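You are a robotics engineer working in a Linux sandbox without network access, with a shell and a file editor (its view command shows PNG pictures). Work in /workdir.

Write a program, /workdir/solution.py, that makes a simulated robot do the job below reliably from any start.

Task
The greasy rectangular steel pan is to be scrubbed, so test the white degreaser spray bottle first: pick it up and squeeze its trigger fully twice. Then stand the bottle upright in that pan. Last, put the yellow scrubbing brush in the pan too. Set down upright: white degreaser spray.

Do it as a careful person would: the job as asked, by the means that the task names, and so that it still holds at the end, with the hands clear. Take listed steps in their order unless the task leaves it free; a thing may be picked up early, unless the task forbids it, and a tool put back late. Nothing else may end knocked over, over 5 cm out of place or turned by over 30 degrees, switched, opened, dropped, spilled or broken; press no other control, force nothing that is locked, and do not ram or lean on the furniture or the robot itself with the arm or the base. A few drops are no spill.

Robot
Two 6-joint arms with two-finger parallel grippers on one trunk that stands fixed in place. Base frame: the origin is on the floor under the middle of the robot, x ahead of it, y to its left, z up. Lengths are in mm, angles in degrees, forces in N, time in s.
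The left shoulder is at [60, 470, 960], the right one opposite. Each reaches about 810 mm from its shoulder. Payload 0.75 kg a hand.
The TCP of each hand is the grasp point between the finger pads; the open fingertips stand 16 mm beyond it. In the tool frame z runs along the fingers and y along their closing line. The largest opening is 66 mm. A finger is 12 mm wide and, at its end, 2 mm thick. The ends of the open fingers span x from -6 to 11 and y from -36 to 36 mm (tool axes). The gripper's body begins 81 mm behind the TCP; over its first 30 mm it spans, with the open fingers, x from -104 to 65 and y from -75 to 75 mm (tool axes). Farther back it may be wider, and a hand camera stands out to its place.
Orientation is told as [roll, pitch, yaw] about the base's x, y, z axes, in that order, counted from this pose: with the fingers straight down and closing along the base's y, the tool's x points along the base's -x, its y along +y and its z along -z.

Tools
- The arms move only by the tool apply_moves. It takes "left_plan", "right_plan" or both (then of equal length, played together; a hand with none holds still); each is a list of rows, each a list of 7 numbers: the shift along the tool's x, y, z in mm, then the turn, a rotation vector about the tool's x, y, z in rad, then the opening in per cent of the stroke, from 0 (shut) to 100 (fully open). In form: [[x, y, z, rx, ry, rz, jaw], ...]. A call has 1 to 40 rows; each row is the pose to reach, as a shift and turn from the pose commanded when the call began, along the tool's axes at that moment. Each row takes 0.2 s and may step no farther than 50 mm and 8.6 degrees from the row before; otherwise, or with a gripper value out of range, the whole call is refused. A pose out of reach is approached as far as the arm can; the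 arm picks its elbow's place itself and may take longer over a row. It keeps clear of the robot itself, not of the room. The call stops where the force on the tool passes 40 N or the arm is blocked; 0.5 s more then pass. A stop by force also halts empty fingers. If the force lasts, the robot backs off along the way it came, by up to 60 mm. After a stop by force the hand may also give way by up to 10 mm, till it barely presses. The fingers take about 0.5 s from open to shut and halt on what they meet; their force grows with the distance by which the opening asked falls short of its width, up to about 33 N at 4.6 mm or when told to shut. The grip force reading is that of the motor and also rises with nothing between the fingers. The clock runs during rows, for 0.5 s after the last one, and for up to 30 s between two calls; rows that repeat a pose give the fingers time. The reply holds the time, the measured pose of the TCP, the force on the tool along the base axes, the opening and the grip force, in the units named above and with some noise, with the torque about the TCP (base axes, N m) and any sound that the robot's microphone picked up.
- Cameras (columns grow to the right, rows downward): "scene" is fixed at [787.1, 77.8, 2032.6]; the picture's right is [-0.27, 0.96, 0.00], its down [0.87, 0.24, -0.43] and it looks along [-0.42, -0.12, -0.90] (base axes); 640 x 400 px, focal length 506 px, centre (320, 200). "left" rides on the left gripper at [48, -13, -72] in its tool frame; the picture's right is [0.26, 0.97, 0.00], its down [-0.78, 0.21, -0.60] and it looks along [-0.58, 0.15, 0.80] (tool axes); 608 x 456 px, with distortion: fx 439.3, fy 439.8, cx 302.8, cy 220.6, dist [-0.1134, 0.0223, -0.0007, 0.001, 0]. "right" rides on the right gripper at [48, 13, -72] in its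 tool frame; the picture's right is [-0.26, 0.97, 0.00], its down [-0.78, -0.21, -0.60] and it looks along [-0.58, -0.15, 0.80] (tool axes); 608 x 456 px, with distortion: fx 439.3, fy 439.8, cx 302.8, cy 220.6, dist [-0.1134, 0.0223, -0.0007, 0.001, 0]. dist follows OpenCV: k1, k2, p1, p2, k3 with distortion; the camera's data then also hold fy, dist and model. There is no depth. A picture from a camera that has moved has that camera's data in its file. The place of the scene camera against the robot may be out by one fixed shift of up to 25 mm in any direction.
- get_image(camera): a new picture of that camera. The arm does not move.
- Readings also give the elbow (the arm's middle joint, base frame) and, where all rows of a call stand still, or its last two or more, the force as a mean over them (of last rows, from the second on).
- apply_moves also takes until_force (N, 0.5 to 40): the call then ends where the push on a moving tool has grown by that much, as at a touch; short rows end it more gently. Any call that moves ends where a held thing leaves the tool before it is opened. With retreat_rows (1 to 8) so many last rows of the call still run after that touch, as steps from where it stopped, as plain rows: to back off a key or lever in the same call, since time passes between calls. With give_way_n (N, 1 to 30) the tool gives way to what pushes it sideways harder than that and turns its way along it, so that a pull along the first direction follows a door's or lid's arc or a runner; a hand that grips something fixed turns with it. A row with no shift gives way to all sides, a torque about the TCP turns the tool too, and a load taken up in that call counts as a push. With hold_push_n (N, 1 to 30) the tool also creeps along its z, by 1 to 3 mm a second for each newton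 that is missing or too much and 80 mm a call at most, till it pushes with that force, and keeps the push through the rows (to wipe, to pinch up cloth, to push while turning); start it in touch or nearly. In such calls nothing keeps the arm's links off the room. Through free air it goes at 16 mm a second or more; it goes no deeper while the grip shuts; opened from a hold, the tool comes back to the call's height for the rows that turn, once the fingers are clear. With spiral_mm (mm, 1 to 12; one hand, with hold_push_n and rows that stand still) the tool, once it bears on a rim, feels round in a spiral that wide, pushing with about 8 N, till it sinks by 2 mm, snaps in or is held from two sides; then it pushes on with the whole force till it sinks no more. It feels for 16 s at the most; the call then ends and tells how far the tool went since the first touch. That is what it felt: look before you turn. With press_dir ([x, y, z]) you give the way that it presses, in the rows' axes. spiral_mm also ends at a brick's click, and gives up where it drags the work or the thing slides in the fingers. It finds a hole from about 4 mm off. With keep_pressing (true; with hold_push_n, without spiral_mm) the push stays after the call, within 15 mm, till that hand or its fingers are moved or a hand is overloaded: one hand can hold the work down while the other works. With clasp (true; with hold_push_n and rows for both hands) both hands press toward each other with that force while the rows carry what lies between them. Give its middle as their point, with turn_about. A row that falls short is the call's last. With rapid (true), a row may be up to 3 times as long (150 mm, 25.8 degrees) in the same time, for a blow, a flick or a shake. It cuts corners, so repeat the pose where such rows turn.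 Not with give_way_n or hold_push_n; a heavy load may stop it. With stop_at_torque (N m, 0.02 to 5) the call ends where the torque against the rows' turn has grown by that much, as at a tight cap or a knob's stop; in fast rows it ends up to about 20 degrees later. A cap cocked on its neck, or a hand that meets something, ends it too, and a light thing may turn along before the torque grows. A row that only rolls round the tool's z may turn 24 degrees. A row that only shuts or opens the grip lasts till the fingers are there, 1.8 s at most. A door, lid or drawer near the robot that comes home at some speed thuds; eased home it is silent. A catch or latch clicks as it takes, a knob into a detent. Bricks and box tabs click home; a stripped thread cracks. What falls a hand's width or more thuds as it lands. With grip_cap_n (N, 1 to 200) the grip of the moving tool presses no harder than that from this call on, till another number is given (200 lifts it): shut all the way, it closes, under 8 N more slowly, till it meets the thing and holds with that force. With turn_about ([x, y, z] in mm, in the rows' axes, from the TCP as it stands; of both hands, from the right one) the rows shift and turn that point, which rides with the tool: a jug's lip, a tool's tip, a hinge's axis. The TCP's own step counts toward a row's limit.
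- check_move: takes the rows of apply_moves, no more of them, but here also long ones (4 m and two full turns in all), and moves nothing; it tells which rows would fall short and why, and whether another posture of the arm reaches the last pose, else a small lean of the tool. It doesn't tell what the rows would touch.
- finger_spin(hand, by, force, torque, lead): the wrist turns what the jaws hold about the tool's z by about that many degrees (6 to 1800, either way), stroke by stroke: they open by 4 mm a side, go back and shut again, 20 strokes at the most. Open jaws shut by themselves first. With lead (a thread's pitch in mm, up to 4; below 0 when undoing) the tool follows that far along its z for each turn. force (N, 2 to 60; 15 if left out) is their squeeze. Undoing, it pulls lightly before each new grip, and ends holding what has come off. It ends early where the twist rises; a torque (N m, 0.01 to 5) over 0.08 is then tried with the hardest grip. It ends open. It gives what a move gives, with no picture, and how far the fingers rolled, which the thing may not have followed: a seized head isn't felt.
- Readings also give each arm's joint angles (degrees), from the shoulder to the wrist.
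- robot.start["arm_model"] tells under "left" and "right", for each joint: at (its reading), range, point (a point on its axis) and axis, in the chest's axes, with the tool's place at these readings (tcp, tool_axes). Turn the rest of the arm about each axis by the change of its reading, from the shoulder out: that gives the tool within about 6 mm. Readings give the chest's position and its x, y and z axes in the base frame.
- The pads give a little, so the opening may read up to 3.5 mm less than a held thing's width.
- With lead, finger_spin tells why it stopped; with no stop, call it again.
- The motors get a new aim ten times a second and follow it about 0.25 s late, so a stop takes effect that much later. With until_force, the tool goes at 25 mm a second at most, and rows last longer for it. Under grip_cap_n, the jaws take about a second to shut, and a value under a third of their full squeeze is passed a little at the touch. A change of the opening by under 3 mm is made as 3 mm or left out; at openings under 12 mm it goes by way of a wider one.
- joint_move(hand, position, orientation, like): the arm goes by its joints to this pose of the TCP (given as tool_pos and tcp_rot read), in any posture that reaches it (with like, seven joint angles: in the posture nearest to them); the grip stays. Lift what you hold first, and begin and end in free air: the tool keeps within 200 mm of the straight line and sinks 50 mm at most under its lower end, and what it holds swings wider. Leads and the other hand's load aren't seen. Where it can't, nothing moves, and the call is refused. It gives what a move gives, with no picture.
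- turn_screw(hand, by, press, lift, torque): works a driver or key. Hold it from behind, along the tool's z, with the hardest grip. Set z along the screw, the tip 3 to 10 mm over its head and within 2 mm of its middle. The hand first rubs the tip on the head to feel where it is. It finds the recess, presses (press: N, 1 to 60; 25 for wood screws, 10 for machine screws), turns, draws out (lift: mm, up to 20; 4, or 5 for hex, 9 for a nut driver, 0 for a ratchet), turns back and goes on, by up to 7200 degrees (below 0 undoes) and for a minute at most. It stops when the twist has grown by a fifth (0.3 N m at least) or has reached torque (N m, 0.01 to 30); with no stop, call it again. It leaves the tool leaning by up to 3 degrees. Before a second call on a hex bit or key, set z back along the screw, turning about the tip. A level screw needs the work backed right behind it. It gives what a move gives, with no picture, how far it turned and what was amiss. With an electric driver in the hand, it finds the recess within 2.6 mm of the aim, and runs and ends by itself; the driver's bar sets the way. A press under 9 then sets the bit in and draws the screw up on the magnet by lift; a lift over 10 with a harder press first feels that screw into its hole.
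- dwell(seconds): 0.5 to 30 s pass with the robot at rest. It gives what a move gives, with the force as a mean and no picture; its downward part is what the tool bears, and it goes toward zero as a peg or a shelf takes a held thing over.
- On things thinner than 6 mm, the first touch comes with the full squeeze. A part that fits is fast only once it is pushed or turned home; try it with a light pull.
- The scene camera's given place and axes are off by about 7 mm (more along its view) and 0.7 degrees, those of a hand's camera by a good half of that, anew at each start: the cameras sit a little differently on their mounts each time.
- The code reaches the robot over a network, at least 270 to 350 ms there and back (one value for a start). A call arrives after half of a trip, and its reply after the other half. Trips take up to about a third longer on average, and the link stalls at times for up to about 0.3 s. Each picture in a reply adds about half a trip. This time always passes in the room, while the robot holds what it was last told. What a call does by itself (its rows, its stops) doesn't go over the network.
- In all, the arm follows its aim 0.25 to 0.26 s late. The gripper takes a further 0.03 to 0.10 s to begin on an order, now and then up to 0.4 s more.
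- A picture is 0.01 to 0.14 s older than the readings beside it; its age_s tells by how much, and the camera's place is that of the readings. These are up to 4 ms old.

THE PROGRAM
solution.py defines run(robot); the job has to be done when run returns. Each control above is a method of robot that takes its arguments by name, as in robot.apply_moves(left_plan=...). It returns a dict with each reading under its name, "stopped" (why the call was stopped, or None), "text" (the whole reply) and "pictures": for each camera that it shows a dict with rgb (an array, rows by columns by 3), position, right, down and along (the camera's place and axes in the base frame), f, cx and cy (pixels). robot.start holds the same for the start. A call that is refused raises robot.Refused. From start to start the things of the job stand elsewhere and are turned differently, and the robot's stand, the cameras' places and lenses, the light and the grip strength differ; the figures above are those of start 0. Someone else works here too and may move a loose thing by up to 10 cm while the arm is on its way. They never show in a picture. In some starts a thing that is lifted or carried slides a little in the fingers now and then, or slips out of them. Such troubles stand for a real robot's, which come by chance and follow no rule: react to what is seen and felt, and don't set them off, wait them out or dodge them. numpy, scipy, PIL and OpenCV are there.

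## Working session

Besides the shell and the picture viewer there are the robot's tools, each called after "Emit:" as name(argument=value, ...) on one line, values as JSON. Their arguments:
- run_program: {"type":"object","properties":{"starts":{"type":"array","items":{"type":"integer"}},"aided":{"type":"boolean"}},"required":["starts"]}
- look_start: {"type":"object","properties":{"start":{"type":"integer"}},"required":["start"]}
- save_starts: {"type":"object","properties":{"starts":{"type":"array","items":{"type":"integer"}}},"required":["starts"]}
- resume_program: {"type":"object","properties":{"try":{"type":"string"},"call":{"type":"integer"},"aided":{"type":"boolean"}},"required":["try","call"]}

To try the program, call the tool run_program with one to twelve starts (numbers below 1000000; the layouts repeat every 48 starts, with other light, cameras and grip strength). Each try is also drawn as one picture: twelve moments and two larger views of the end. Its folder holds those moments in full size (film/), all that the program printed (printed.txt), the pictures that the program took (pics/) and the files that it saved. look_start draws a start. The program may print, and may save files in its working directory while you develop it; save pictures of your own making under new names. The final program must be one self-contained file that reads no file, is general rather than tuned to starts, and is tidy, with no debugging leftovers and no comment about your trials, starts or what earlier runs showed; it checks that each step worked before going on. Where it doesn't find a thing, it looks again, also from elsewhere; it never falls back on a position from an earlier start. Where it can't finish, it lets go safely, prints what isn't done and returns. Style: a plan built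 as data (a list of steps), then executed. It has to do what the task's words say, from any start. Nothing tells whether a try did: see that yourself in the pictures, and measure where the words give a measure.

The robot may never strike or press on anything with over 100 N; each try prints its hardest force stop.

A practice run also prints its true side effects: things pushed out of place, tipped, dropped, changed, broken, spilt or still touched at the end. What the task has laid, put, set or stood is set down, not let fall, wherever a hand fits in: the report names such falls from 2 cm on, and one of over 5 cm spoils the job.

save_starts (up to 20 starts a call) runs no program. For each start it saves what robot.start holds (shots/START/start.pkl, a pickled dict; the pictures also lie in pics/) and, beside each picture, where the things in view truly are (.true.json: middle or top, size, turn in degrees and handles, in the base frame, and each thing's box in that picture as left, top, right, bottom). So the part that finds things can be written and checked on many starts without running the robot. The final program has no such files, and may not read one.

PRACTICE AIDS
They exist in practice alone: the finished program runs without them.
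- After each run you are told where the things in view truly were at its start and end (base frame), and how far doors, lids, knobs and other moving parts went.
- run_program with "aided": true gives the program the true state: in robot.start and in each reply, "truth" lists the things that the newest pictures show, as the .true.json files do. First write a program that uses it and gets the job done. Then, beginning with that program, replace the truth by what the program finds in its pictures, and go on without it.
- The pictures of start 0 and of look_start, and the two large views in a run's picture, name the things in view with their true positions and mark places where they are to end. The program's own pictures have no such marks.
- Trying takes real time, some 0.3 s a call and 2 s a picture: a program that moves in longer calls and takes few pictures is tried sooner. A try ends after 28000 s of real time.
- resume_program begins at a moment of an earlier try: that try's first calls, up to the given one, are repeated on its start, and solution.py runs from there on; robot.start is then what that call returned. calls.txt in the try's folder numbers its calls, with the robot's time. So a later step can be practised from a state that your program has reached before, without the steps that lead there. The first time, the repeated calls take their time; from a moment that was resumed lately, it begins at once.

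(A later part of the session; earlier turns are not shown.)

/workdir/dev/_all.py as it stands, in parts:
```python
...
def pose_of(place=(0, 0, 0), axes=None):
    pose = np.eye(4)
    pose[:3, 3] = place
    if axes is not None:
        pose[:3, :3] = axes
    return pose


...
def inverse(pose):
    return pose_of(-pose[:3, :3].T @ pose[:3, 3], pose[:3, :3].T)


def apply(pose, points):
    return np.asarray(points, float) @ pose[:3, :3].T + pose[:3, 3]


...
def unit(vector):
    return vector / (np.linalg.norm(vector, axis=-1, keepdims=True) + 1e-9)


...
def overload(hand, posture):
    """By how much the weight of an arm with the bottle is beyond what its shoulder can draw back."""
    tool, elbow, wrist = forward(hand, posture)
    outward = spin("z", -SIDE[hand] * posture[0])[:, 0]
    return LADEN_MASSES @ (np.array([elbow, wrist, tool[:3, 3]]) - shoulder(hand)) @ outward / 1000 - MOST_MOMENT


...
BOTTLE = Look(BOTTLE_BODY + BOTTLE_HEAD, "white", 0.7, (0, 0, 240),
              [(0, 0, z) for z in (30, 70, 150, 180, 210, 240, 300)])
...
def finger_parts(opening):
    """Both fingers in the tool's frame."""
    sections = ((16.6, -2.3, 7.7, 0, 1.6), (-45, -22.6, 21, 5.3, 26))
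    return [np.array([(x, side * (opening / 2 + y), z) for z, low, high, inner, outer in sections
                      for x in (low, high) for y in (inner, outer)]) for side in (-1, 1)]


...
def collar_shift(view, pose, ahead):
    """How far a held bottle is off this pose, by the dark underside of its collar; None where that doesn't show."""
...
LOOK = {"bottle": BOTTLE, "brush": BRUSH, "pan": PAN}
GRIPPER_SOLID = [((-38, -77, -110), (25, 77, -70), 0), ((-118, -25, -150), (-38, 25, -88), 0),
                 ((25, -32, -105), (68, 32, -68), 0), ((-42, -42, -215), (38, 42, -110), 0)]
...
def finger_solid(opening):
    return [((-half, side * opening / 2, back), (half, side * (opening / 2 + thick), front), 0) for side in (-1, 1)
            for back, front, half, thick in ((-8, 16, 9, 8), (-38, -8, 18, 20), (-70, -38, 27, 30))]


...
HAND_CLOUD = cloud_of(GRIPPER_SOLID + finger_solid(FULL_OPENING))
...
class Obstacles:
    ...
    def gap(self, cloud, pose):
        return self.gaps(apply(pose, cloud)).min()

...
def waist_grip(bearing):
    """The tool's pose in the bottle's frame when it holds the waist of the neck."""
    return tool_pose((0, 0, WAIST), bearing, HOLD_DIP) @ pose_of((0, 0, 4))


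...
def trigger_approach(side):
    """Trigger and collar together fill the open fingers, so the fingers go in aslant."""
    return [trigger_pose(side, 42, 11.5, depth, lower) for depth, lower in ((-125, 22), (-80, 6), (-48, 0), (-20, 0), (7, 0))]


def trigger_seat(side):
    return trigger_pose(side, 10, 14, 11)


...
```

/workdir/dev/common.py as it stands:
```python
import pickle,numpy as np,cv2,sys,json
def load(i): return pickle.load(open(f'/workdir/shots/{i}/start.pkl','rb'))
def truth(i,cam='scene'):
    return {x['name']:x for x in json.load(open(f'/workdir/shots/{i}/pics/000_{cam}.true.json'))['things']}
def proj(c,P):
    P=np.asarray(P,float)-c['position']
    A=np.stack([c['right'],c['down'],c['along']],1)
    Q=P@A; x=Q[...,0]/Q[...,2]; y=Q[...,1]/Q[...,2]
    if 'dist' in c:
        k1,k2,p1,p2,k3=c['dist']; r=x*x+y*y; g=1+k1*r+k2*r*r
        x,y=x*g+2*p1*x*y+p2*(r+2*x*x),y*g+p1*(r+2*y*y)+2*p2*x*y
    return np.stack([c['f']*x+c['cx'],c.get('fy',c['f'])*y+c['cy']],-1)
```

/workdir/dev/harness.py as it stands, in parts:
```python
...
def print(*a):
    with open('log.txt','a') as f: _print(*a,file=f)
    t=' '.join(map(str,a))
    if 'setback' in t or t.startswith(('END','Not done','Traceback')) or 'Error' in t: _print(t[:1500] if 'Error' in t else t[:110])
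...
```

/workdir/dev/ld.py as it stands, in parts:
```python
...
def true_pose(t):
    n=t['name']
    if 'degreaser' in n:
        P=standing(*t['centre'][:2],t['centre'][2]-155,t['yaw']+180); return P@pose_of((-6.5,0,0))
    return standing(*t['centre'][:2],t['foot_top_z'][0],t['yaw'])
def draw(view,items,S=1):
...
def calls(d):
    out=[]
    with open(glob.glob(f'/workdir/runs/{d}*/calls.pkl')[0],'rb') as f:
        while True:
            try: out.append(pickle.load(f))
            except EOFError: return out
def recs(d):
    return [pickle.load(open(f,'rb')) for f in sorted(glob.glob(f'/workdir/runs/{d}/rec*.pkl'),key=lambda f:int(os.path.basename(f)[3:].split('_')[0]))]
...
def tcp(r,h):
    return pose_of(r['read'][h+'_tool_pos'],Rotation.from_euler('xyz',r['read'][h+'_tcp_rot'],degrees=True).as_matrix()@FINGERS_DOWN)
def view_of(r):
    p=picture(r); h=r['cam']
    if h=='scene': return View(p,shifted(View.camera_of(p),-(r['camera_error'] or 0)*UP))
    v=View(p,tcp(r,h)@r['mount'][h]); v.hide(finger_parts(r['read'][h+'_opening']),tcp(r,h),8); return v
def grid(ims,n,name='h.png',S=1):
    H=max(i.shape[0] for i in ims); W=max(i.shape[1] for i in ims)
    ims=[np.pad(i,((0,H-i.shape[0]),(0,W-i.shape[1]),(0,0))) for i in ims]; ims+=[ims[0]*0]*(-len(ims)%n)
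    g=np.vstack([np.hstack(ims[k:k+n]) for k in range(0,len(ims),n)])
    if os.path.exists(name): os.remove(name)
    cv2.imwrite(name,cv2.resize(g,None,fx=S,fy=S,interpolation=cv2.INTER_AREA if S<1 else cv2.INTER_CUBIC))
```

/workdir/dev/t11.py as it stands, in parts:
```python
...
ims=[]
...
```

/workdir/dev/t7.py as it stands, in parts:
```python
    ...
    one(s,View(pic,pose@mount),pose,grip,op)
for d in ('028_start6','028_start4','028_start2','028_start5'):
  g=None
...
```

```bash
cd /workdir/dev; python - <<'E'
from ld import *
def dense(parts):
    out=[]
    for p in parts:
        a,b=p[:4],p[4:]
        for s in np.linspace(0,1,25):
            q=a*(1-s)+b*s
            out+= list(q)+[(q[0]+q[1])/2,(q[2]+q[3])/2,(q[0]+q[2])/2,(q[1]+q[3])/2]
    return np.array(out)
from scipy.spatial import cKDTree
for drop in (0,6,10):
  print('drop',drop)
  o1=[];o2=[]
  for held in range(-180,180,20):
    side=1
    holder=Obstacles([(GRIPPER_SOLID + finger_solid(32), waist_grip(held))])
    tools=[pose_of((0,0,-drop))@t for t in (trigger_approach(side)[-1], trigger_seat(side))]
    o1.append(min(holder.gap(HAND_CLOUD,t) for t in tools))
    T=cKDTree(apply(waist_grip(held),dense(finger_parts(32))))
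    o2.append(min(T.query(apply(t,dense(finger_parts(o))))[0].min() for t,o in zip(tools+tools[1:],(66,66,50))))
  print(list(range(-180,180,20))); print(np.round(o1)); print(np.round(o2))
E
grep -h "pick .* bottle" ../runs/03[0-2]*/log.txt ../runs/028*/log.txt | cut -d']' -f2 | sort | uniq -c; python - <<'E'
import sys; sys.path.insert(0,'/workdir/dev')
E
cat t_plan.py
```

```text
drop 0
[-180, -160, -140, -120, -100, -80, -60, -40, -20, 0, 20, 40, 60, 80, 100, 120, 140, 160]
[-23. -19. -19. -21. -24. -16. -14.   6.  12.  11.  15.  17.  17.  14.
  13.  12.   7.  -6.]
[19. 19. 20. 22. 23. 22. 23. 23. 22. 23. 24. 24. 23. 22. 20. 19. 19. 20.]
drop 6
[-180, -160, -140, -120, -100, -80, -60, -40, -20, 0, 20, 40, 60, 80, 100, 120, 140, 160]
[-20. -19. -19. -21. -24. -17. -14.   4.   7.   5.   9.  11.  11.   9.
   7.   6.   1.  -6.]
[13. 13. 14. 16. 17. 17. 17. 17. 16. 17. 18. 18. 17. 16. 14. 13. 13. 14.]
drop 10
[-180, -160, -140, -120, -100, -80, -60, -40, -20, 0, 20, 40, 60, 80, 100, 120, 140, 160]
[-20. -19. -19. -21. -24. -18. -15.   0.   4.   2.   5.   8.   8.   7.
   3.   2.  -3.  -6.]
[ 9.  9. 10. 12. 14. 13. 14. 14. 13. 13. 14. 14. 13. 12. 11.  9.  9. 10.]
      1  pick left bottle bearing -40 dip -8
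      1  pick left bottle bearing -50 dip -8
      1  pick left bottle bearing -80 dip -8
      1  pick left bottle bearing 0 dip -8
      2  pick left bottle bearing 60 dip -8
      2  pick right bottle bearing -100 dip -8
      1  pick right bottle bearing -150 dip -8
      1  pick right bottle bearing -170 dip -8
      1  pick right bottle bearing 20 dip -8
      1  pick right bottle bearing 40 dip -8
      4  pick right bottle bearing 50 dip -8
      1  pick right bottle bearing 60 dip -8
      1 Not done: find the pan, the bottle and the brush; pick up the bottle; bring the free hand to the trigger; squeeze the trigger fully; squeeze the trigger fully again; stand the bottle upright in the pan; pick up the brush; put the brush in the pan; take the hands clear and look the work over
     17 pick up the bottle
from ld import *
import time,sys
np.set_printoptions(suppress=True,precision=1,linewidth=200)
class FakeRobot:
    def __init__(s,i): s.start=load(i)
def make(i):
    rig=Rig(FakeRobot(i)); room=Room(rig); T=truth(i)
    for n,k in(('pan','steam pan'),('bottle','white degreaser spray'),('brush','scrubbing brush')): room.poses[n]=true_pose(T[k])
    return room
def story(room):
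    C=Choices(room); P=room.poses['bottle']; out=[]; sq=True; tot=None
    for k in range(4):
        c,h,g=C.bottle_grip({h:P for h in SIDE},sq,10*(k>0)); tot=tot or c
        if h is None: return out+['NO GRIP']
        q=easiest_posture(h,P@g); lean=int(np.ceil(q[1])); gb=grip_bearing(g); out.append(f"{h[0]}pick {lean}{'!' if overload(h,q)>0 else ''}")
        while True:
            use=C.bottle_use(h,gb,lean,sq)
            if use>C.cost_anew(lean):
                c2,P2=C.bottle_stop(h,g,lean,sq)
                if c2<use: P=P2; out.append(f"STOP {P[:2,3]}"); break
                if use==np.inf: return out+['STUCK']
            if sq:
                _,sp,side=C.station(h,gb,lean); q=easiest_posture(h,sp@g); lean=int(np.ceil(q[1])); sq=False
                out.append(f"st {lean}{'!' if overload(h,q)>0 else ''} b{q[4]:.0f} z{sp[2,3]-855:.0f}")
            else:
                bc,place,bear=C.bottle_place(h,lean); w=C.brush_way(*np.round(place)[:2]); f=C.brush_fetch(w[1],w[2])
                q=easiest_posture(h,C.planners[h].hover('bottle',standing(*place,0)@waist_grip(bear)))
                return [f"{tot:.1f}"]+out+[f"put {q[1]:.0f} b{q[4]:.0f} c{bc-w[0]:.1f} brush {w[0]-f[0]:.1f} {w[1][0]}{w[2]} fetch {f[1][0]} {f[0]:.1f}"]
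    return out+['LOOP']
if __name__=='__main__':
  for i in eval(sys.argv[1]):
    room=make(i); t0=time.time(); print(i,*story(room),f"{time.time()-t0:.0f}s",sep=' | ',flush=True)
```

```bash
cd /workdir/dev; python - <<'E'
from ld import *
np.set_printoptions(suppress=True,precision=1,linewidth=200)
rs=recs('032_start45'); ims=[]
for i,r in enumerate(rs):
    if r['cam']=='right' and r['held']['right'][0]=='bottle':
        v=view_of(r); T=tcp(r,'right'); P=T@inverse(r['held']['right'][1])
        s=collar_shift(v,P,unit(T[:3,2]*(1,1,0)))
        print(i+1,r['call'],r['held']['right'][1][:3,3],None if s is None else s@T[:3,:3])
        ims.append(cv2.putText(draw(v,[(BOTTLE.parts,P)]),str(i+1),(20,40),0,1,(0,255,0),2))
grid(ims,5,S=0.6)
E
```

```text
16 36 [  3.2   3.5 215.8] [17.9  3.7 -9.7]
17 39 [  3.2   3.5 215.8] [17.9  3.7 -9.7]
19 44 [  3.2   3.5 215.8] [16.   3.5 -8.5]
20 45 [  3.2   3.5 215.8] [16.   3.5 -8.5]
26 56 [  3.2   3.5 215.8] [17.9  3.8 -9.8]
31 72 [  3.2   3.5 215.8] [-7.7  1.3  5.7]
33 74 [ -5.   -6.6 188.8] [ 19.9   3.9 -10.8]
39 85 [ -5.   -6.6 188.8] [ 19.8   4.  -10.9]
43 96 [ -5.   -6.6 188.8] [18.9  3.8 -9.9]
48 112 [ -5.   -6.6 188.8] [18.   3.7 -9.6]
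49 113 [ -5.   -6.6 188.8] [18.   3.7 -9.6]
55 124 [ -5.   -6.6 188.8] [ 19.8   4.  -10.8]
60 138 [ -5.   -6.6 188.8] [ 18.9   3.9 -10.7]
61 142 [ -5.   -6.6 188.8] [ 51.8   8.5 -30.9]
65 151 [  7.7   6.5 224.8] [18.9  3.8 -9.8]
```

View /workdir/dev/h.png

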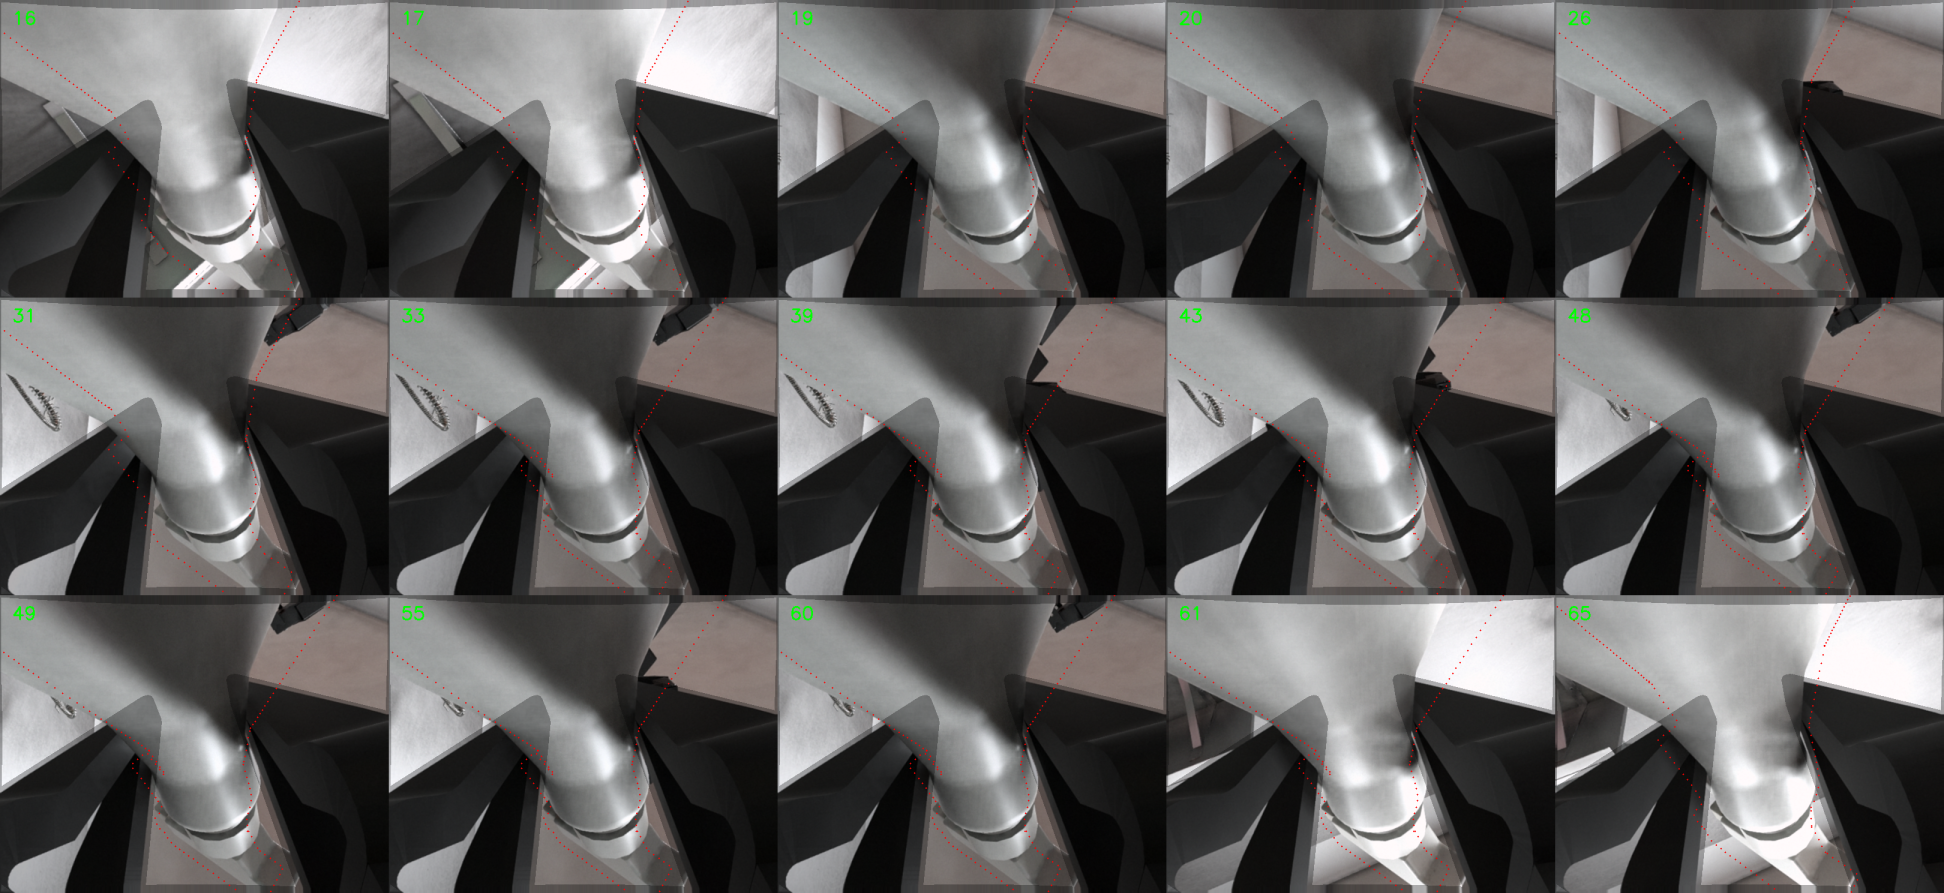

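```bash
cd /workdir/dev; grep -H SLIDE ../runs/*/log.txt | cut -c1-200; python - <<'E'
from ld import *
np.set_printoptions(suppress=True,precision=1,linewidth=200)
ims=[]
for d in ('028_start6','032_start46'):
  rs=recs(d); last=None
  for i,r in enumerate(rs):
    h=r['cam']
    if h!='scene' and r['held'][h][0]=='bottle':
        v=view_of(r); T=tcp(r,h); P=T@inverse(r['held'][h][1])
        s=collar_shift(v,P,unit(T[:3,2]*(1,1,0)))
        t=r['truth']['white degreaser spray']
        print(d,i+1,r['call'],r['held'][h][1][:3,3],None if s is None else s@T[:3,:3],r['read'][h+'_opening'],'true top - tcp z',round(t['foot_top_z'][1]-T[2,3],1),t['tilt'])
        if len(ims)<(5 if d[1]=='2' else 15): ims.append(cv2.putText(np.clip(v.rgb[:,:,::-1],0,255).astype(np.uint8).copy(),str(i+1),(20,40),0,1,(0,255,0),2))
grid(ims,5,S=0.6)
E
```

```text
../runs/028_start6/log.txt:   [28 t62] SLIDE -19.0 open 29.7 true [439.5 -16.  990. ] yaw 67 tilt 4 inpan [-30.5  13.  135. ]
../runs/032_start45/log.txt:   [73 t157] SLIDE -26.981874685494613 grip [ -5.   -6.6 188.8] open 31.9 true [372.1  90.8 987. ] yaw 53 tilt 1 inpan [-97.9 -52.2 132. ]
../runs/032_start45/log.txt:   [143 t336] SLIDE 35.99363551283133 grip [  7.7   6.5 224.8] open 31.9 true [369.5  79.5 948. ] yaw -33 tilt 4 inpan [-100.5  -63.5   93. ]
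../runs/032_start46/log.txt:   [85 t185] SLIDE 15.015662642387277 grip [ 11.2   6.4 229.4] open 30.7 true [450.8  72.1 985. ] yaw 17 tilt 1 inpan [-66.8  20.2 130. ]
028_start6 8 21 [  5.1   0.8 215.8] [ 3.4 -2.1 -3.6] 31.7 true top - tcp z 92.7 0
028_start6 10 27 [  5.1   0.8 215.8] [  6.9  -2.2 -13.3] 29.7 true top - tcp z 98.0 4
028_start6 12 29 [  5.1   0.8 196.8] [ 28.4  -2.7 -17.8] 29.7 true top - tcp z 99.0 4
028_start6 18 40 [  5.1   0.8 196.8] [ 28.4  -2.7 -17.9] 29.4 true top - tcp z 98.1 4
028_start6 23 52 [  5.1   0.8 196.8] [ 25.6  -2.7 -16.4] 29.4 true top - tcp z 97.6 3
028_start6 28 66 [  5.1   0.8 196.8] [ 26.6  -2.8 -16.5] 29.4 true top - tcp z 96.4 2
028_start6 29 69 [  5.1   0.8 196.8] [ 25.7  -2.9 -16.2] 29.4 true top - tcp z 89.8 1
028_start6 32 73 [  5.1   0.8 196.8] [ 28.5  -2.9 -17.7] 29.4 true top - tcp z 89.8 1
032_start46 16 36 [  2.9   2.3 214.4] [-2.2 -3.8  1.3] 32.0 true top - tcp z 95.3 0
032_start46 17 39 [  2.9   2.3 214.4] [-2.2 -3.8  1.3] 32.0 true top - tcp z 94.5 0
032_start46 19 45 [  2.9   2.3 214.4] [ 1.6 -4.2 -0.3] 32.0 true top - tcp z 90.9 1
032_start46 20 46 [  2.9   2.3 214.4] [ 1.6 -4.2 -0.3] 32.0 true top - tcp z 90.9 1
032_start46 26 57 [  2.9   2.3 214.4] [ 1.6 -4.2 -0.3] 32.0 true top - tcp z 90.8 1
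032_start46 30 67 [  2.9   2.3 214.4] [-0.5 -4.  -1. ] 31.4 true top - tcp z 91.3 1
032_start46 35 81 [  2.9   2.3 214.4] [ 1.3 -4.1 -2.3] 31.7 true top - tcp z 90.2 0
032_start46 36 84 [  2.9   2.3 214.4] [11.6 -3.1 -9.7] 30.7 true top - tcp z 87.1 1
032_start46 41 90 [ 11.2   6.4 229.4] [-3.2 -3.7  1.4] 30.7 true top - tcp z 88.2 1
032_start46 42 93 [ 11.2   6.4 229.4] [-3.2 -3.7  1.4] 30.7 true top - tcp z 87.2 1
032_start46 46 97 [ 11.2   6.4 229.4] [-3.2 -3.7  1.4] 30.7 true top - tcp z 87.2 1
032_start46 47 100 [ 11.2   6.4 229.4] [-2.2 -3.8  1.3] 30.7 true top - tcp z 86.8 1
032_start46 51 104 [ 11.2   6.4 229.4] [-2.2 -3.8  1.3] 30.7 true top - tcp z 86.8 1
032_start46 52 110 [ 11.2   6.4 229.4] [-3.2 -3.7  1.4] 30.7 true top - tcp z 87.3 1
032_start46 56 114 [ 11.2   6.4 229.4] [-3.2 -3.7  1.4] 30.7 true top - tcp z 89.3 1
032_start46 59 117 [ 11.2   6.4 229.4] [-3.2 -3.7  1.4] 30.7 true top - tcp z 90.3 1
032_start46 62 120 [ 11.2   6.4 229.4] [-3.2 -3.7  1.4] 30.7 true top - tcp z 91.3 1
```

View /workdir/dev/h.png

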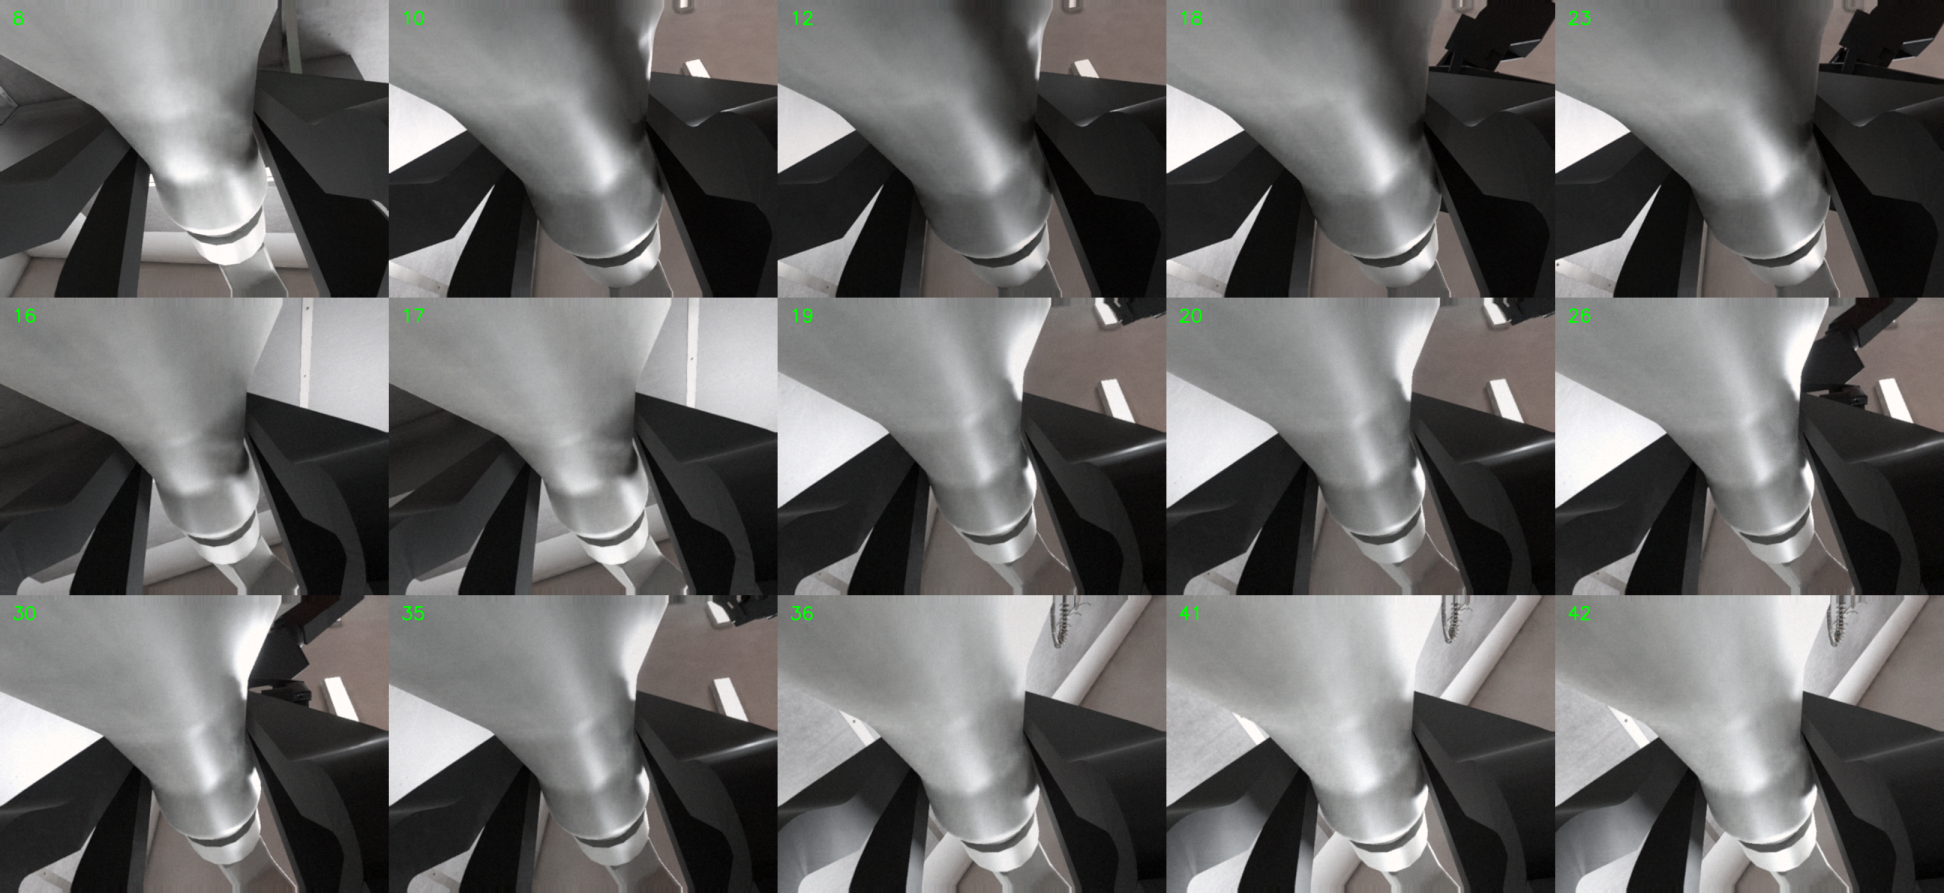

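```bash
cd /workdir; echo 32; grep -v TEXT runs/032_start32/log.txt | cut -c1-220 | sed -n '/stand the bottle/,$p' | grep -v ' #[0-9]* [lr] '; grep TEXT runs/032_start32/log.txt | grep -v click | cut -c1-400; echo 21;  grep -v TEXT runs/032_start21/log.txt | cut -c1-220 | grep -B9 -A6 setback
```

```text
32
stand the bottle upright in the pan
   [117 t247] #45 survey brush [ 501. -343.  855.] -161 err [13.  11.4] pan [547. 146. 855.] 168 err [11.4 17.8]
   [118 t247] route left 2 legs
   [123 t270] carried to [598.7  61.3 997.4] yaw -58 err 28.6 open 32.0 q [ 50.  40.  44.  84. -50. -98.]
   [124 t270] #48 survey brush [ 501. -343.  855.] -162 err [13.2 11. ] pan [547. 146. 855.] 168 err [11.4 17.8]
   [124 t270] over pan sc 0.75 seen 0.41 bias [-17.2 -17.7   1.8] believed [-80.8  51.3 140.7] true [601.2  60.3 997. ] yaw -54 tilt 0 inpan [ 77.8 -52.7 142. ]
   [126 t274] #49 survey brush [ 501. -343.  855.] -162 err [13.3 11.1] pan [547. 146. 855.] 168 err [11.4 17.8]
   [126 t274] over pan sc 0.79 seen 0.41 bias [-17.2 -17.7   1.8] believed [-84.2  52.  139.9] true [603.3  60.3 995. ] yaw -55 tilt 0 inpan [ 79.9 -52.2 140. ]
   [128 t277] #50 survey brush [ 501. -343.  855.] -162 err [13.2 11.1] pan [547. 146. 855.] 168 err [11.4 17.8]
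   [128 t277] over pan sc 0.77 seen 0.41 bias [-17.2 -17.7   1.8] believed [-84.   50.1 139.8] true [604.3  61.3 995. ] yaw -55 tilt 0 inpan [ 80.6 -51.  140. ]
  setback: the bottle did not get over its place in the pan
   [130 t279] #51 survey brush [ 501. -343.  855.] -162 err [13.2 11. ] pan [547. 146. 855.] 168 err [11.4 17.8]
stand the bottle upright in the pan
   [131 t279] #52 survey brush [ 501. -343.  855.] -162 err [13.2 11. ] pan [547. 146. 855.] 168 err [11.4 17.8]
   [132 t279] route left 2 legs
   [136 t295] carried to [ 323.2 -105.9  916.6] yaw -69 err 6.7 open 32.0 q [ 82.  43.  53.  79. -74. -87.]
   [145 t311] touch 0.5 xy [-0.2  0.5] open 32.0 true [322.2 -99.2 855. ] yaw -64 tilt 0
pick up the bottle
   [149 t320] pick left bottle bearing 0 dip -8
   [149 t320] route left 2 legs
   [152 t329] #56 survey bottle [339. -83. 855.] -69 err [17.2 16.1] brush [ 501. -343.  855.] -162 err [13.4 11.1] pan [547. 146. 855.] 168 err [11.4 17.8]
   [167 t352] picked left bottle open 32.0 grip [  4.5  -0.  215.2] bias [-23.1 -17.9   2.1] true [ 334.2 -126.2  910. ] yaw -64 tilt 1
stand the bottle upright in the pan
   [168 t352] #65 survey brush [ 502. -343.  855.] -161 err [13.7 10.9] pan [547. 146. 855.] 168 err [11.3 17.8]
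   [169 t352] route left 2 legs
   [173 t370] carried to [596.7  60.9 997.7] yaw -59 err 15.3 open 32.0 q [ 29.  30.  61. -71. -33.  67.]
   [174 t370] #68 survey brush [ 501. -343.  855.] -162 err [13.4 11. ] pan [547. 146. 855.] 168 err [11.3 17.8]
   [174 t370] over pan sc 0.87 seen 0.65 bias [-18.2 -14.5   2.1] believed [-80.4  55.1 140.6] true [601.7  62.6 998. ] yaw -59 tilt 1 inpan [ 77.8 -50.3 143. ]
   [189 t397] touch -1.0 xy [-1.  -0.2] open 32.0 true [601.7  66.6 859. ] yaw -59 tilt 1 inpan [ 77.  -46.4   4. ]
   [195 t412] #71 survey bottle [616.  82. 859.] -59 err [13.2 16. ] brush [ 501. -343.  855.] -162 err [13.3 11. ] pan [547. 146. 855.] 168 err [11.3 17.8]
pick up the brush
   [195 t412] pick right brush bearing 180 dip 88
   [197 t416] #72 survey bottle [616.  82. 859.] -59 err [13.  16.1] brush [ 501. -341.  855.] -162 err [13.2 12.9] pan [547. 146. 855.] 168 err [11.3 17.8]
   [208 t435] picked right brush open 22.0 grip [-3.7 -0.6 70.5] bias [-4.  -9.  -1.4] true [ 488. -355.  991.] yaw -160 tilt 0
put the brush in the pan
   [210 t445] carried to [316.7 -80.6 910.7] yaw -105 err 3.1 open 22.0 q [ 57.  21.  77.  -0.  80. -18.]
   [219 t460] touch -0.8 xy [0.7 0.5] open 22.0 true [317. -94. 855.] yaw -109 tilt 0
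pick up the brush
   [224 t472] pick left brush bearing 0 dip 74
   [226 t475] #79 survey bottle [616.  82. 859.] -59 err [13.  16.1] brush [323. -69. 855.] -105 err [ 5.6 24.6] pan [547. 146. 855.] 168 err [11.3 17.9]
  setback: a move was stopped: stopped in row 5 (left hand): the force on the tool passed its limit at 40 N (the readings are from after the stop); the commanded pose is now the measured one
   [237 t492] #84 survey bottle [616.  82. 859.] -58 err [13.  16.1] pan [547. 146. 855.] 168 err [11.3 17.9]
put the brush in the pan
   [237 t492] route left 2 legs
   [241 t513] carried to [ 478.3  125.8 1003.7] yaw -117 err 1.1 open 21.6 q [ 33.  29.  48.  17.  91. -83.]
   [242 t513] #85 survey bottle [616.  81. 859.] -59 err [13.6 15.6] pan [547. 146. 855.] 168 err [11.3 17.9]
   [242 t513] over pan sc 0.00 seen 0.00 bias [ -7.5 -29.1  -1.3] believed [ 62.1   3.8 150.1] true [475. 132. 998.] yaw -111 tilt 8 inpan [-60.5  -8.8 143. ]
   [256 t539] touch -1.4 xy [ 0.9 -1.6] open 21.6 true [472. 133. 859.] yaw -111 tilt 0 inpan [-63.6  -8.4   4. ]
take the hands clear and look the work over
   [262 t552] #87 survey bottle [616.  82. 859.] -59 err [13.1 16.1] brush [480. 158. 859.] -117 err [ 8.1 25.2] pan [547. 146. 855.] 168 err [11.3 17.8]
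The job is done.
END calls 262 pics 87 t 551.7 cpu 51
   [236 t490] TEXT apply_moves ['stopped in row 5 (left hand): the force on the tool passed its limit at 40 N (the readings are from after the stop); the commanded pose is now the measured one']
21
stand the bottle upright in the pan
   [110 t223] #45 survey brush [ 312. -338.  855.] -96 err [-27.2   8.7] pan [488.  88. 855.] 93 err [-28.4  11. ]
   [111 t223] route left 2 legs
   [116 t246] carried to [507.7 160.2 999. ] yaw -30 err 2.1 open 32.1 q [ 55.  27.  65.  82. -86. -86.]
   [117 t246] #48 survey brush [ 312. -338.  855.] -96 err [-27.2   8.9] pan [488.  88. 855.] 93 err [-28.4  11. ]
   [117 t246] over pan sc 0.73 seen 0.44 bias [33.6 -2.1  2.4] believed [ 74.8  10.  141.5] true [ 503.1  152.7 1004. ] yaw -25 tilt 2 inpan [-76.2 -10.2 149. ]
   [119 t249] #49 survey brush [ 312. -338.  855.] -96 err [-27.2   8.9] pan [488.  88. 855.] 93 err [-28.4  11. ]
   [119 t249] over pan sc 0.70 seen 0.45 bias [31.4  1.4  2.4] believed [ 63.9  -2.4 142.4] true [ 513.1  144.7 1004. ] yaw -25 tilt 2 inpan [-67.8  -0.5 149. ]
   [137 t279] touch -7.0 xy [1.  0.2] open 32.1 true [514.2 147.8 858. ] yaw -26 tilt 2 inpan [-70.9   0.6   3. ]
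  setback: a pose is out of the left arm's reach
   [140 t284] route left 5 legs
   [146 t296] #52 survey bottle [487. 154. 859.] -30 err [-28.   11.2] brush [ 312. -338.  855.] -96 err [-27.2   8.9] pan [488.  88. 855.] 93 err [-28.5  11.1]
pick up the brush
   [146 t296] pick right brush bearing 180 dip 60
   [148 t300] #53 survey bottle [487. 154. 859.] -29 err [-27.9  11. ] brush [ 312. -338.  855.] -96 err [-26.8   9.2] pan [488.  88. 855.] 93 err [-28.5  11.1]
   [149 t300] #54 r brush sc 0.82 seen 0.71 col 0.71 d [ 4.3 10.6 -1.4] dyaw -1 tilt 1.8 tcp [ 90.4  -0.6 144.9]
```

```bash
cd /workdir; grep -v TEXT runs/032_start46/log.txt | cut -c1-220 | sed -n '/SLIDE/,$p' | grep -v ' #[0-9]* [lr] '; grep TEXT runs/032_start46/log.txt | grep -v click | cut -c1-400
```

```text
   [85 t185] SLIDE 15.015662642387277 grip [ 11.2   6.4 229.4] open 30.7 true [450.8  72.1 985. ] yaw 17 tilt 1 inpan [-66.8  20.2 130. ]
   [86 t188] carried to [447.4  71.4 993.4] yaw 10 err 8.0 open 30.7 q [ 56.  25.  67.  34. -12. -29.]
   [87 t188] #38 survey brush [ 291. -270.  855.] 97 err [6.7 1.8] pan [397.  93. 855.] 174 err [10.8 -5.1]
   [87 t188] over pan sc 0.80 seen 0.54 bias [-12.8   4.3   0.2] believed [-65.7  18.9 138.2] true [451.8  72.1 999. ] yaw 17 tilt 1 inpan [-67.8  20.1 144. ]
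  setback: the pan is not where it was
   [88 t188] #39 survey brush [ 291. -270.  855.] 97 err [6.7 1.8] pan [397.  93. 855.] 174 err [10.8 -4.9]
stand the bottle upright in the pan
   [89 t188] #40 survey brush [ 291. -270.  855.] 97 err [6.7 1.8] pan [397.  93. 855.] 174 err [10.8 -5. ]
   [93 t197] carried to [445.9  79.6 995.4] yaw 11 err 0.6 open 30.7 q [ 57.  26.  64.  39. -10. -34.]
   [94 t197] #43 survey brush [ 291. -270.  855.] 97 err [6.7 1.8] pan [397.  93. 855.] -6 err [10.8 -5. ]
   [94 t197] over pan sc 0.74 seen 0.50 bias [-12.5   4.2   0.2] believed [ 63.2 -11.  140.2] true [ 449.8   81.1 1001. ] yaw 17 tilt 1 inpan [-65.   11.3 146. ]
  setback: the pan is not where it was
   [95 t197] #44 survey brush [ 291. -270.  855.] 97 err [6.7 1.8] pan [397.  93. 855.] 174 err [10.8 -4.9]
stand the bottle upright in the pan
   [96 t197] #45 survey brush [ 291. -270.  855.] 97 err [6.7 1.8] pan [397.  93. 855.] 174 err [10.8 -5. ]
   [100 t213] carried to [448.4  80.8 995.7] yaw 31 err 2.5 open 30.7 q [ 49.  29.  61. -70. -22.  77.]
   [101 t213] #48 survey brush [ 291. -270.  855.] 97 err [6.7 1.8] pan [397.  93. 855.] -6 err [10.8 -4.9]
   [101 t213] over pan sc 0.84 seen 0.42 bias [-12.5   4.2   0.2] believed [ 65.5  -9.6 140.5] true [ 449.8   83.1 1000. ] yaw 37 tilt 1 inpan [-64.9   9.3 145. ]
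  setback: the pan is not where it was
   [102 t213] #49 survey brush [ 291. -270.  855.] 97 err [6.7 1.8] pan [397.  93. 855.] 174 err [10.8 -4.9]
stand the bottle upright in the pan
   [103 t213] #50 survey brush [ 291. -270.  855.] 97 err [6.7 1.8] pan [397.  93. 855.] 174 err [10.8 -4.9]
   [110 t236] carried to [449.7 119.4 994.3] yaw 1 err 1.2 open 30.7 q [ 62.  38.  44.  89. -22. -86.]
   [111 t236] #53 survey brush [ 291. -270.  855.] 97 err [6.6 2.2] pan [397.  93. 855.] -6 err [10.8 -4.9]
   [111 t236] over pan sc 0.58 seen 0.39 bias [-12.5   4.2   0.2] believed [ 62.8  28.8 139.1] true [ 454.6  120.1 1000. ] yaw 8 tilt 1 inpan [-66.4 -28.  145. ]
  setback: the pan is not where it was
   [112 t236] #54 survey brush [ 291. -270.  855.] 97 err [6.6 2.3] pan [397.  93. 855.] 174 err [10.8 -5. ]
stand the bottle upright in the pan
   [113 t236] #55 survey brush [ 291. -269.  855.] 97 err [6.6 2.6] pan [397.  93. 855.] 174 err [10.8 -5. ]
  setback: the right arm finds no free way
   [115 t236] #57 survey brush [ 291. -270.  855.] 97 err [6.6 2.4] pan [397.  93. 855.] 174 err [10.8 -5. ]
stand the bottle upright in the pan
   [116 t236] #58 survey brush [ 291. -270.  855.] 97 err [6.6 2.4] pan [397.  93. 855.] 174 err [10.8 -5. ]
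  setback: the right arm finds no free way
   [118 t236] #60 survey brush [ 291. -270.  855.] 97 err [6.6 2.4] pan [397.  93. 855.] 174 err [10.8 -5. ]
stand the bottle upright in the pan
   [119 t236] #61 survey brush [ 291. -270.  855.] 97 err [6.5 2.5] pan [397.  93. 855.] 174 err [10.8 -5. ]
  setback: the right arm finds no free way
Not done: stand the bottle upright in the pan; pick up the brush; put the brush in the pan; take the hands clear and look the work over
END calls 120 pics 62 t 236.0 cpu 48
```

```bash
cd /workdir/dev; python - <<'E'
from ld import *
np.set_printoptions(suppress=True,precision=1,linewidth=200)
cs=calls('032_start32')
def show(c,h):
    r=c[3]
    if h+'_tool_pos' in r:
        q=np.delete(r[h+'_joint angles'],2)
        print(c[0],c[1],len(c[2].get(h+'_plan',[])),r['time_s'],r[h+'_tool_pos'],q,'F',r[h+'_wrist_force'],r[h+'_opening'],'ovl %.2f'%overload(h,q),c[4][h][1])
for c in cs[112:130]: show(c,'left')
print()
for c in cs[224:240]: show(c,'left')
print(np.array(cs[235][2]['left_plan']))
E
grep -v TEXT ../runs/032_start32/log.txt | cut -c1-220 | sed -n '/\[226 /,/\[237 /p'
```

```text
115 apply_moves 0 244.1 [382.3, -54.8, 1141.3] [ 42.6  29.7  76.  -70.8 -62.9  59.9] F [1.4, -0.8, -7.5] 32.0 ovl 0.08 [-0.1 -2.2 -1.1  0.7 -0.2  0.2]
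116 joint_move 0 246.6 [382.3, -54.8, 1141.3] [ 42.6  29.7  76.  -70.8 -62.9  59.9] F [0.2, -1.8, -6.7] 32.0 ovl 0.08 [-0.1 -2.2 -1.1  0.7 -0.2  0.2]
119 apply_moves 40 259.1 [557.8, -48.1, 1230.0] [ 46.5  35.4  48.5  33.3  -2.4 -39.7] F [-18.0, 5.6, -2.0] 32.0 ovl 0.25 [ 0.1 -0.9 -1.1 -0.6 -0.  -0.2]
120 apply_moves 28 265.5 [588.3, 78.6, 1301.3] [  49.8   39.7   26.   101.5  -50.2 -122.6] F [-7.8, 12.4, -10.4] 32.0 ovl 0.18 [ 0.1 -0.9 -1.1 -0.6 -0.  -0.2]
121 apply_moves 11 268.5 [605.5, 57.9, 1196.8] [ 49.8  40.1  45.5  85.3 -49.3 -96.8] F [18.4, -19.1, -1.3] 32.0 ovl 0.23 [ 0.1 -2.4 -0.1 -0.6 -0.2  0.2]
122 apply_moves 5 270.4 [603.2, 60.5, 1214.2] [ 49.9  40.   43.5  84.5 -49.8 -98. ] F [-5.8, 9.6, -14.2] 32.0 ovl 0.22 [ 0.1 -2.4 -1.1 -0.6 -0.2 -0.2]
125 apply_moves 4 273.9 [605.6, 60.7, 1213.4] [ 49.6  40.   43.9  83.8 -49.  -96.8] F [17.0, -21.8, -1.4] 32.0 ovl 0.22 [-0.1 -2.4 -0.1 -0.6  0.3  0.2]
127 apply_moves 4 276.6 [605.9, 61.2, 1213.3] [ 49.5  39.9  44.1  83.8 -48.9 -97.1] F [11.4, -14.1, -6.1] 32.0 ovl 0.22 [-0.1 -2.4 -1.  -0.2 -0.2 -0.2]
129 apply_moves 4 279.4 [605.9, 62.1, 1214.2] [ 49.5  39.9  43.9  84.3 -49.  -97.5] F [9.0, -10.6, -6.9] 32.0 ovl 0.22 [-0.1 -2.4 -1.1 -0.2 -0.2 -0.2]

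228 apply_moves 7 478.7 [336.7, -35.2, 1012.6] [ 56.6  43.1  34.2  13.6  92.8 -57.2] F [-18.0, 27.8, -11.0] 66.0 ovl 0.15 [-0.1 -0.5 -0.8  0.3  0.2 -0.2]
230 apply_moves 10 482.2 [324.4, -69.3, 974.6] [ 59.8  49.5  29.7  12.3  89.7 -54. ] F [-15.3, 27.8, -6.7] 66.0 ovl 0.21 [ 0.1 -0.5 -0.8 -0.1 -0.3  0.2]
232 apply_moves 13 486.4 [315.4, -94.7, 923.7] [ 61.8  55.9  27.2  12.1  85.6 -53. ] F [-13.6, 27.0, -3.6] 66.0 ovl 0.26 [ 0.1 -0.5 -0.8 -0.1 -0.3  0.2]
234 apply_moves 1 488.3 [315.7, -96.2, 923.9] [ 61.8  55.9  27.1  12.1  85.2 -53. ] F [3.9, -8.1, 5.1] 32.8 ovl 0.26 [ 0.1 -0.5 -0.8 -0.1 -0.3  0.2]
235 apply_moves 3 490.0 [315.3, -96.4, 923.7] [ 61.8  55.9  27.2  12.2  85.1 -53.2] F [-5.8, 11.8, -0.7] 21.6 ovl 0.26 [ 0.1 -0.5 -0.8 -0.1 -0.3  0.2]
236 apply_moves 25 491.8 [313.4, -94.4, 931.6] [ 61.8  54.2  29.2  12.5  84.7 -53.8] F [-17.1, 30.5, -7.7] 21.6 ovl 0.25 [-0.1 -2.8  0.   0.3 -0.4 -0.2]
238 apply_moves 40 501.4 [163.2, 269.8, 1202.2] [ 62.7 -34.3  95.8   0.   94.4  -2.4] F [1.6, -8.5, 8.9] 21.6 ovl -0.88 [-0.1 -0.7  0.1 -0.2  0.1  0.2]
239 apply_moves 4 503.1 [151.6, 296.2, 1197.3] [ 63.3 -40.2 100.1  -1.   94.9   1.3] F [2.7, -6.9, 9.0] 21.6 ovl -0.96 [-0.1 -0.7  0.1 -0.2  0.1  0.2]
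240 apply_moves 34 510.8 [470.8, 130.7, 1059.0] [ 33.5  29.6  49.7  16.4  90.1 -82.6] F [-21.5, 12.6, -10.2] 21.6 ovl 0.02 [-0.1 -0.4 -0.8  0.3 -0.3 -0.2]
241 apply_moves 5 512.7 [471.2, 133.2, 1073.1] [ 33.1  29.   48.2  16.8  91.2 -83. ] F [-2.4, 0.3, -11.7] 21.6 ovl 0.01 [-0.1 -2.5 -0.8  0.3  0.2 -0.2]
[[   1.9   -0.9   -1.7    0.     0.    -0.     0. ]
 [   1.3   -2.4  -10.8   -0.     0.    -0.     0. ]
 [   0.8   -4.1  -19.9   -0.     0.    -0.     0. ]
 [   0.4   -6.   -29.2   -0.     0.    -0.     0. ]
 [   0.2   -8.1  -38.6   -0.     0.    -0.1    0. ]
 [   0.1  -10.4  -48.4   -0.     0.    -0.1    0. ]
 [   0.2  -13.   -58.5   -0.     0.    -0.1    0. ]
 [   0.4  -15.9  -69.    -0.     0.    -0.1    0. ]
 [   0.9  -19.2  -79.8   -0.     0.    -0.1    0. ]
 [   1.6  -22.9  -91.1   -0.     0.    -0.1    0. ]
 [   2.5  -27.1 -102.8   -0.1    0.    -0.2    0. ]
 [   3.8  -31.7 -115.    -0.1    0.    -0.2    0. ]
 [   5.4  -36.8 -127.5   -0.1    0.    -0.2    0. ]
 [   7.4  -42.4 -140.3   -0.1    0.    -0.2    0. ]
 [   9.9  -48.6 -153.4   -0.1    0.    -0.2    0. ]
 [  12.7  -55.4 -166.7   -0.1    0.    -0.3    0. ]
 [  16.   -62.8 -180.    -0.1    0.    -0.3    0. ]
 [  19.9  -70.8 -193.4   -0.1    0.    -0.3    0. ]
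 [  24.2  -79.3 -206.6   -0.1    0.    -0.3    0. ]
 [  29.   -88.3 -219.7   -0.1    0.    -0.4    0. ]
 [  34.3  -97.8 -232.4   -0.1    0.    -0.4    0. ]
 [  40.1 -107.7 -244.7   -0.1   -0.    -0.4    0. ]
 [  46.3 -118.  -256.5   -0.2   -0.    -0.4    0. ]
 [  52.9 -128.6 -267.7   -0.2   -0.    -0.5    0. ]
 [  59.9 -139.4 -278.2   -0.2   -0.    -0.5    0. ]
 [  67.2 -150.3 -287.9   -0.2   -0.    -0.5    0. ]
 [  74.6 -161.3 -296.9   -0.2   -0.    -0.5    0. ]
 [  82.3 -172.2 -305.1   -0.2   -0.    -0.6    0. ]
 [  90.1 -182.9 -312.4   -0.2   -0.    -0.6    0. ]
 [  97.9 -193.5 -319.    -0.2   -0.    -0.6    0. ]
 [ 105.6 -203.8 -324.8   -0.2   -0.    -0.6    0. ]
 [ 113.3 -213.8 -329.9   -0.2   -0.    -0.7    0. ]
 [ 120.9 -223.5 -334.2   -0.2   -0.    -0.7    0. ]
 [ 128.3 -232.8 -337.9   -0.3   -0.1   -0.7    0. ]
 [ 135.6 -241.7 -341.1   -0.3   -0.1   -0.7    0. ]
 [ 142.7 -250.3 -343.7   -0.3   -0.1   -0.8    0. ]
 [ 149.5 -258.4 -345.8   -0.3   -0.1   -0.8    0. ]
 [ 156.2 -266.3 -347.4   -0.3   -0.1   -0.8    0. ]
 [ 162.7 -273.8 -348.7   -0.3   -0.1   -0.8    0. ]
 [ 169.1 -281.  -349.7   -0.3   -0.1   -0.8    0. ]]
   [226 t475] #79 survey bottle [616.  82. 859.] -59 err [13.  16.1] brush [323. -69. 855.] -105 err [ 5.6 24.6] pan [547. 146. 855.] 168 err [11.3 17.9]
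   [227 t475] #80 l brush sc 0.90 seen 0.79 col 0.96 d [  6.8 -13.9  -3.5] dyaw -10 tilt 1.6 tcp [-75.6 -21.2 167.3]
   [229 t479] #81 l brush sc 0.93 seen 0.69 col 0.90 d [1.  0.7 0.1] dyaw 0 tilt 1.8 tcp [-65.1  -0.9 159.9]
   [231 t482] #82 l brush sc 0.86 seen 0.57 col 0.95 d [ 1.5 -1.1  0.3] dyaw -0 tilt 1.8 tcp [-30.1  -0.7 121. ]
   [233 t486] #83 l brush sc 0.74 seen 0.48 col 1.00 d [ 1.3 -0.3 -0.3] dyaw -0 tilt 1.2 tcp [-3.5 -1.1 70.1]
  setback: a move was stopped: stopped in row 5 (left hand): the force on the tool passed its limit at 40 N (the readings are from after the stop); the commanded pose is now the measured one
   [237 t492] #84 survey bottle [616.  82. 859.] -58 err [13.  16.1] pan [547. 146. 855.] 168 err [11.3 17.9]
```

```bash
cd /workdir/dev; python - <<'E'
from ld import *
ims=[]
for d in ('032_start45',):
  for r in recs(d)[1:9]:
    v=view_of(r); T=r['truth']
    ims.append(draw(v,[(LOOK[n].parts,true_pose(T[k])) for n,k in (('pan','steam pan'),('bottle','white degreaser spray'),('brush','scrubbing brush'))]))
    print(r['cam'],v.camera[:3,3].round(),v.camera[:3,2].round(2))
grid(ims,4,S=0.7)
E
```

```text
left [ 206.  415. 1369.] [ 0.98 -0.1  -0.2 ]
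left [ 162.  425. 1360.] [ 0.86 -0.07 -0.51]
left [ 126.  381. 1359.] [ 0.7  -0.48 -0.52]
left [ 158.  347. 1368.] [ 0.79 -0.58 -0.2 ]
right [ 210. -416. 1370.] [ 0.97  0.1  -0.2 ]
right [ 166. -428. 1361.] [ 0.86  0.07 -0.51]
right [ 130. -382. 1360.] [ 0.7   0.49 -0.52]
right [ 162. -349. 1370.] [ 0.8   0.57 -0.19]
```

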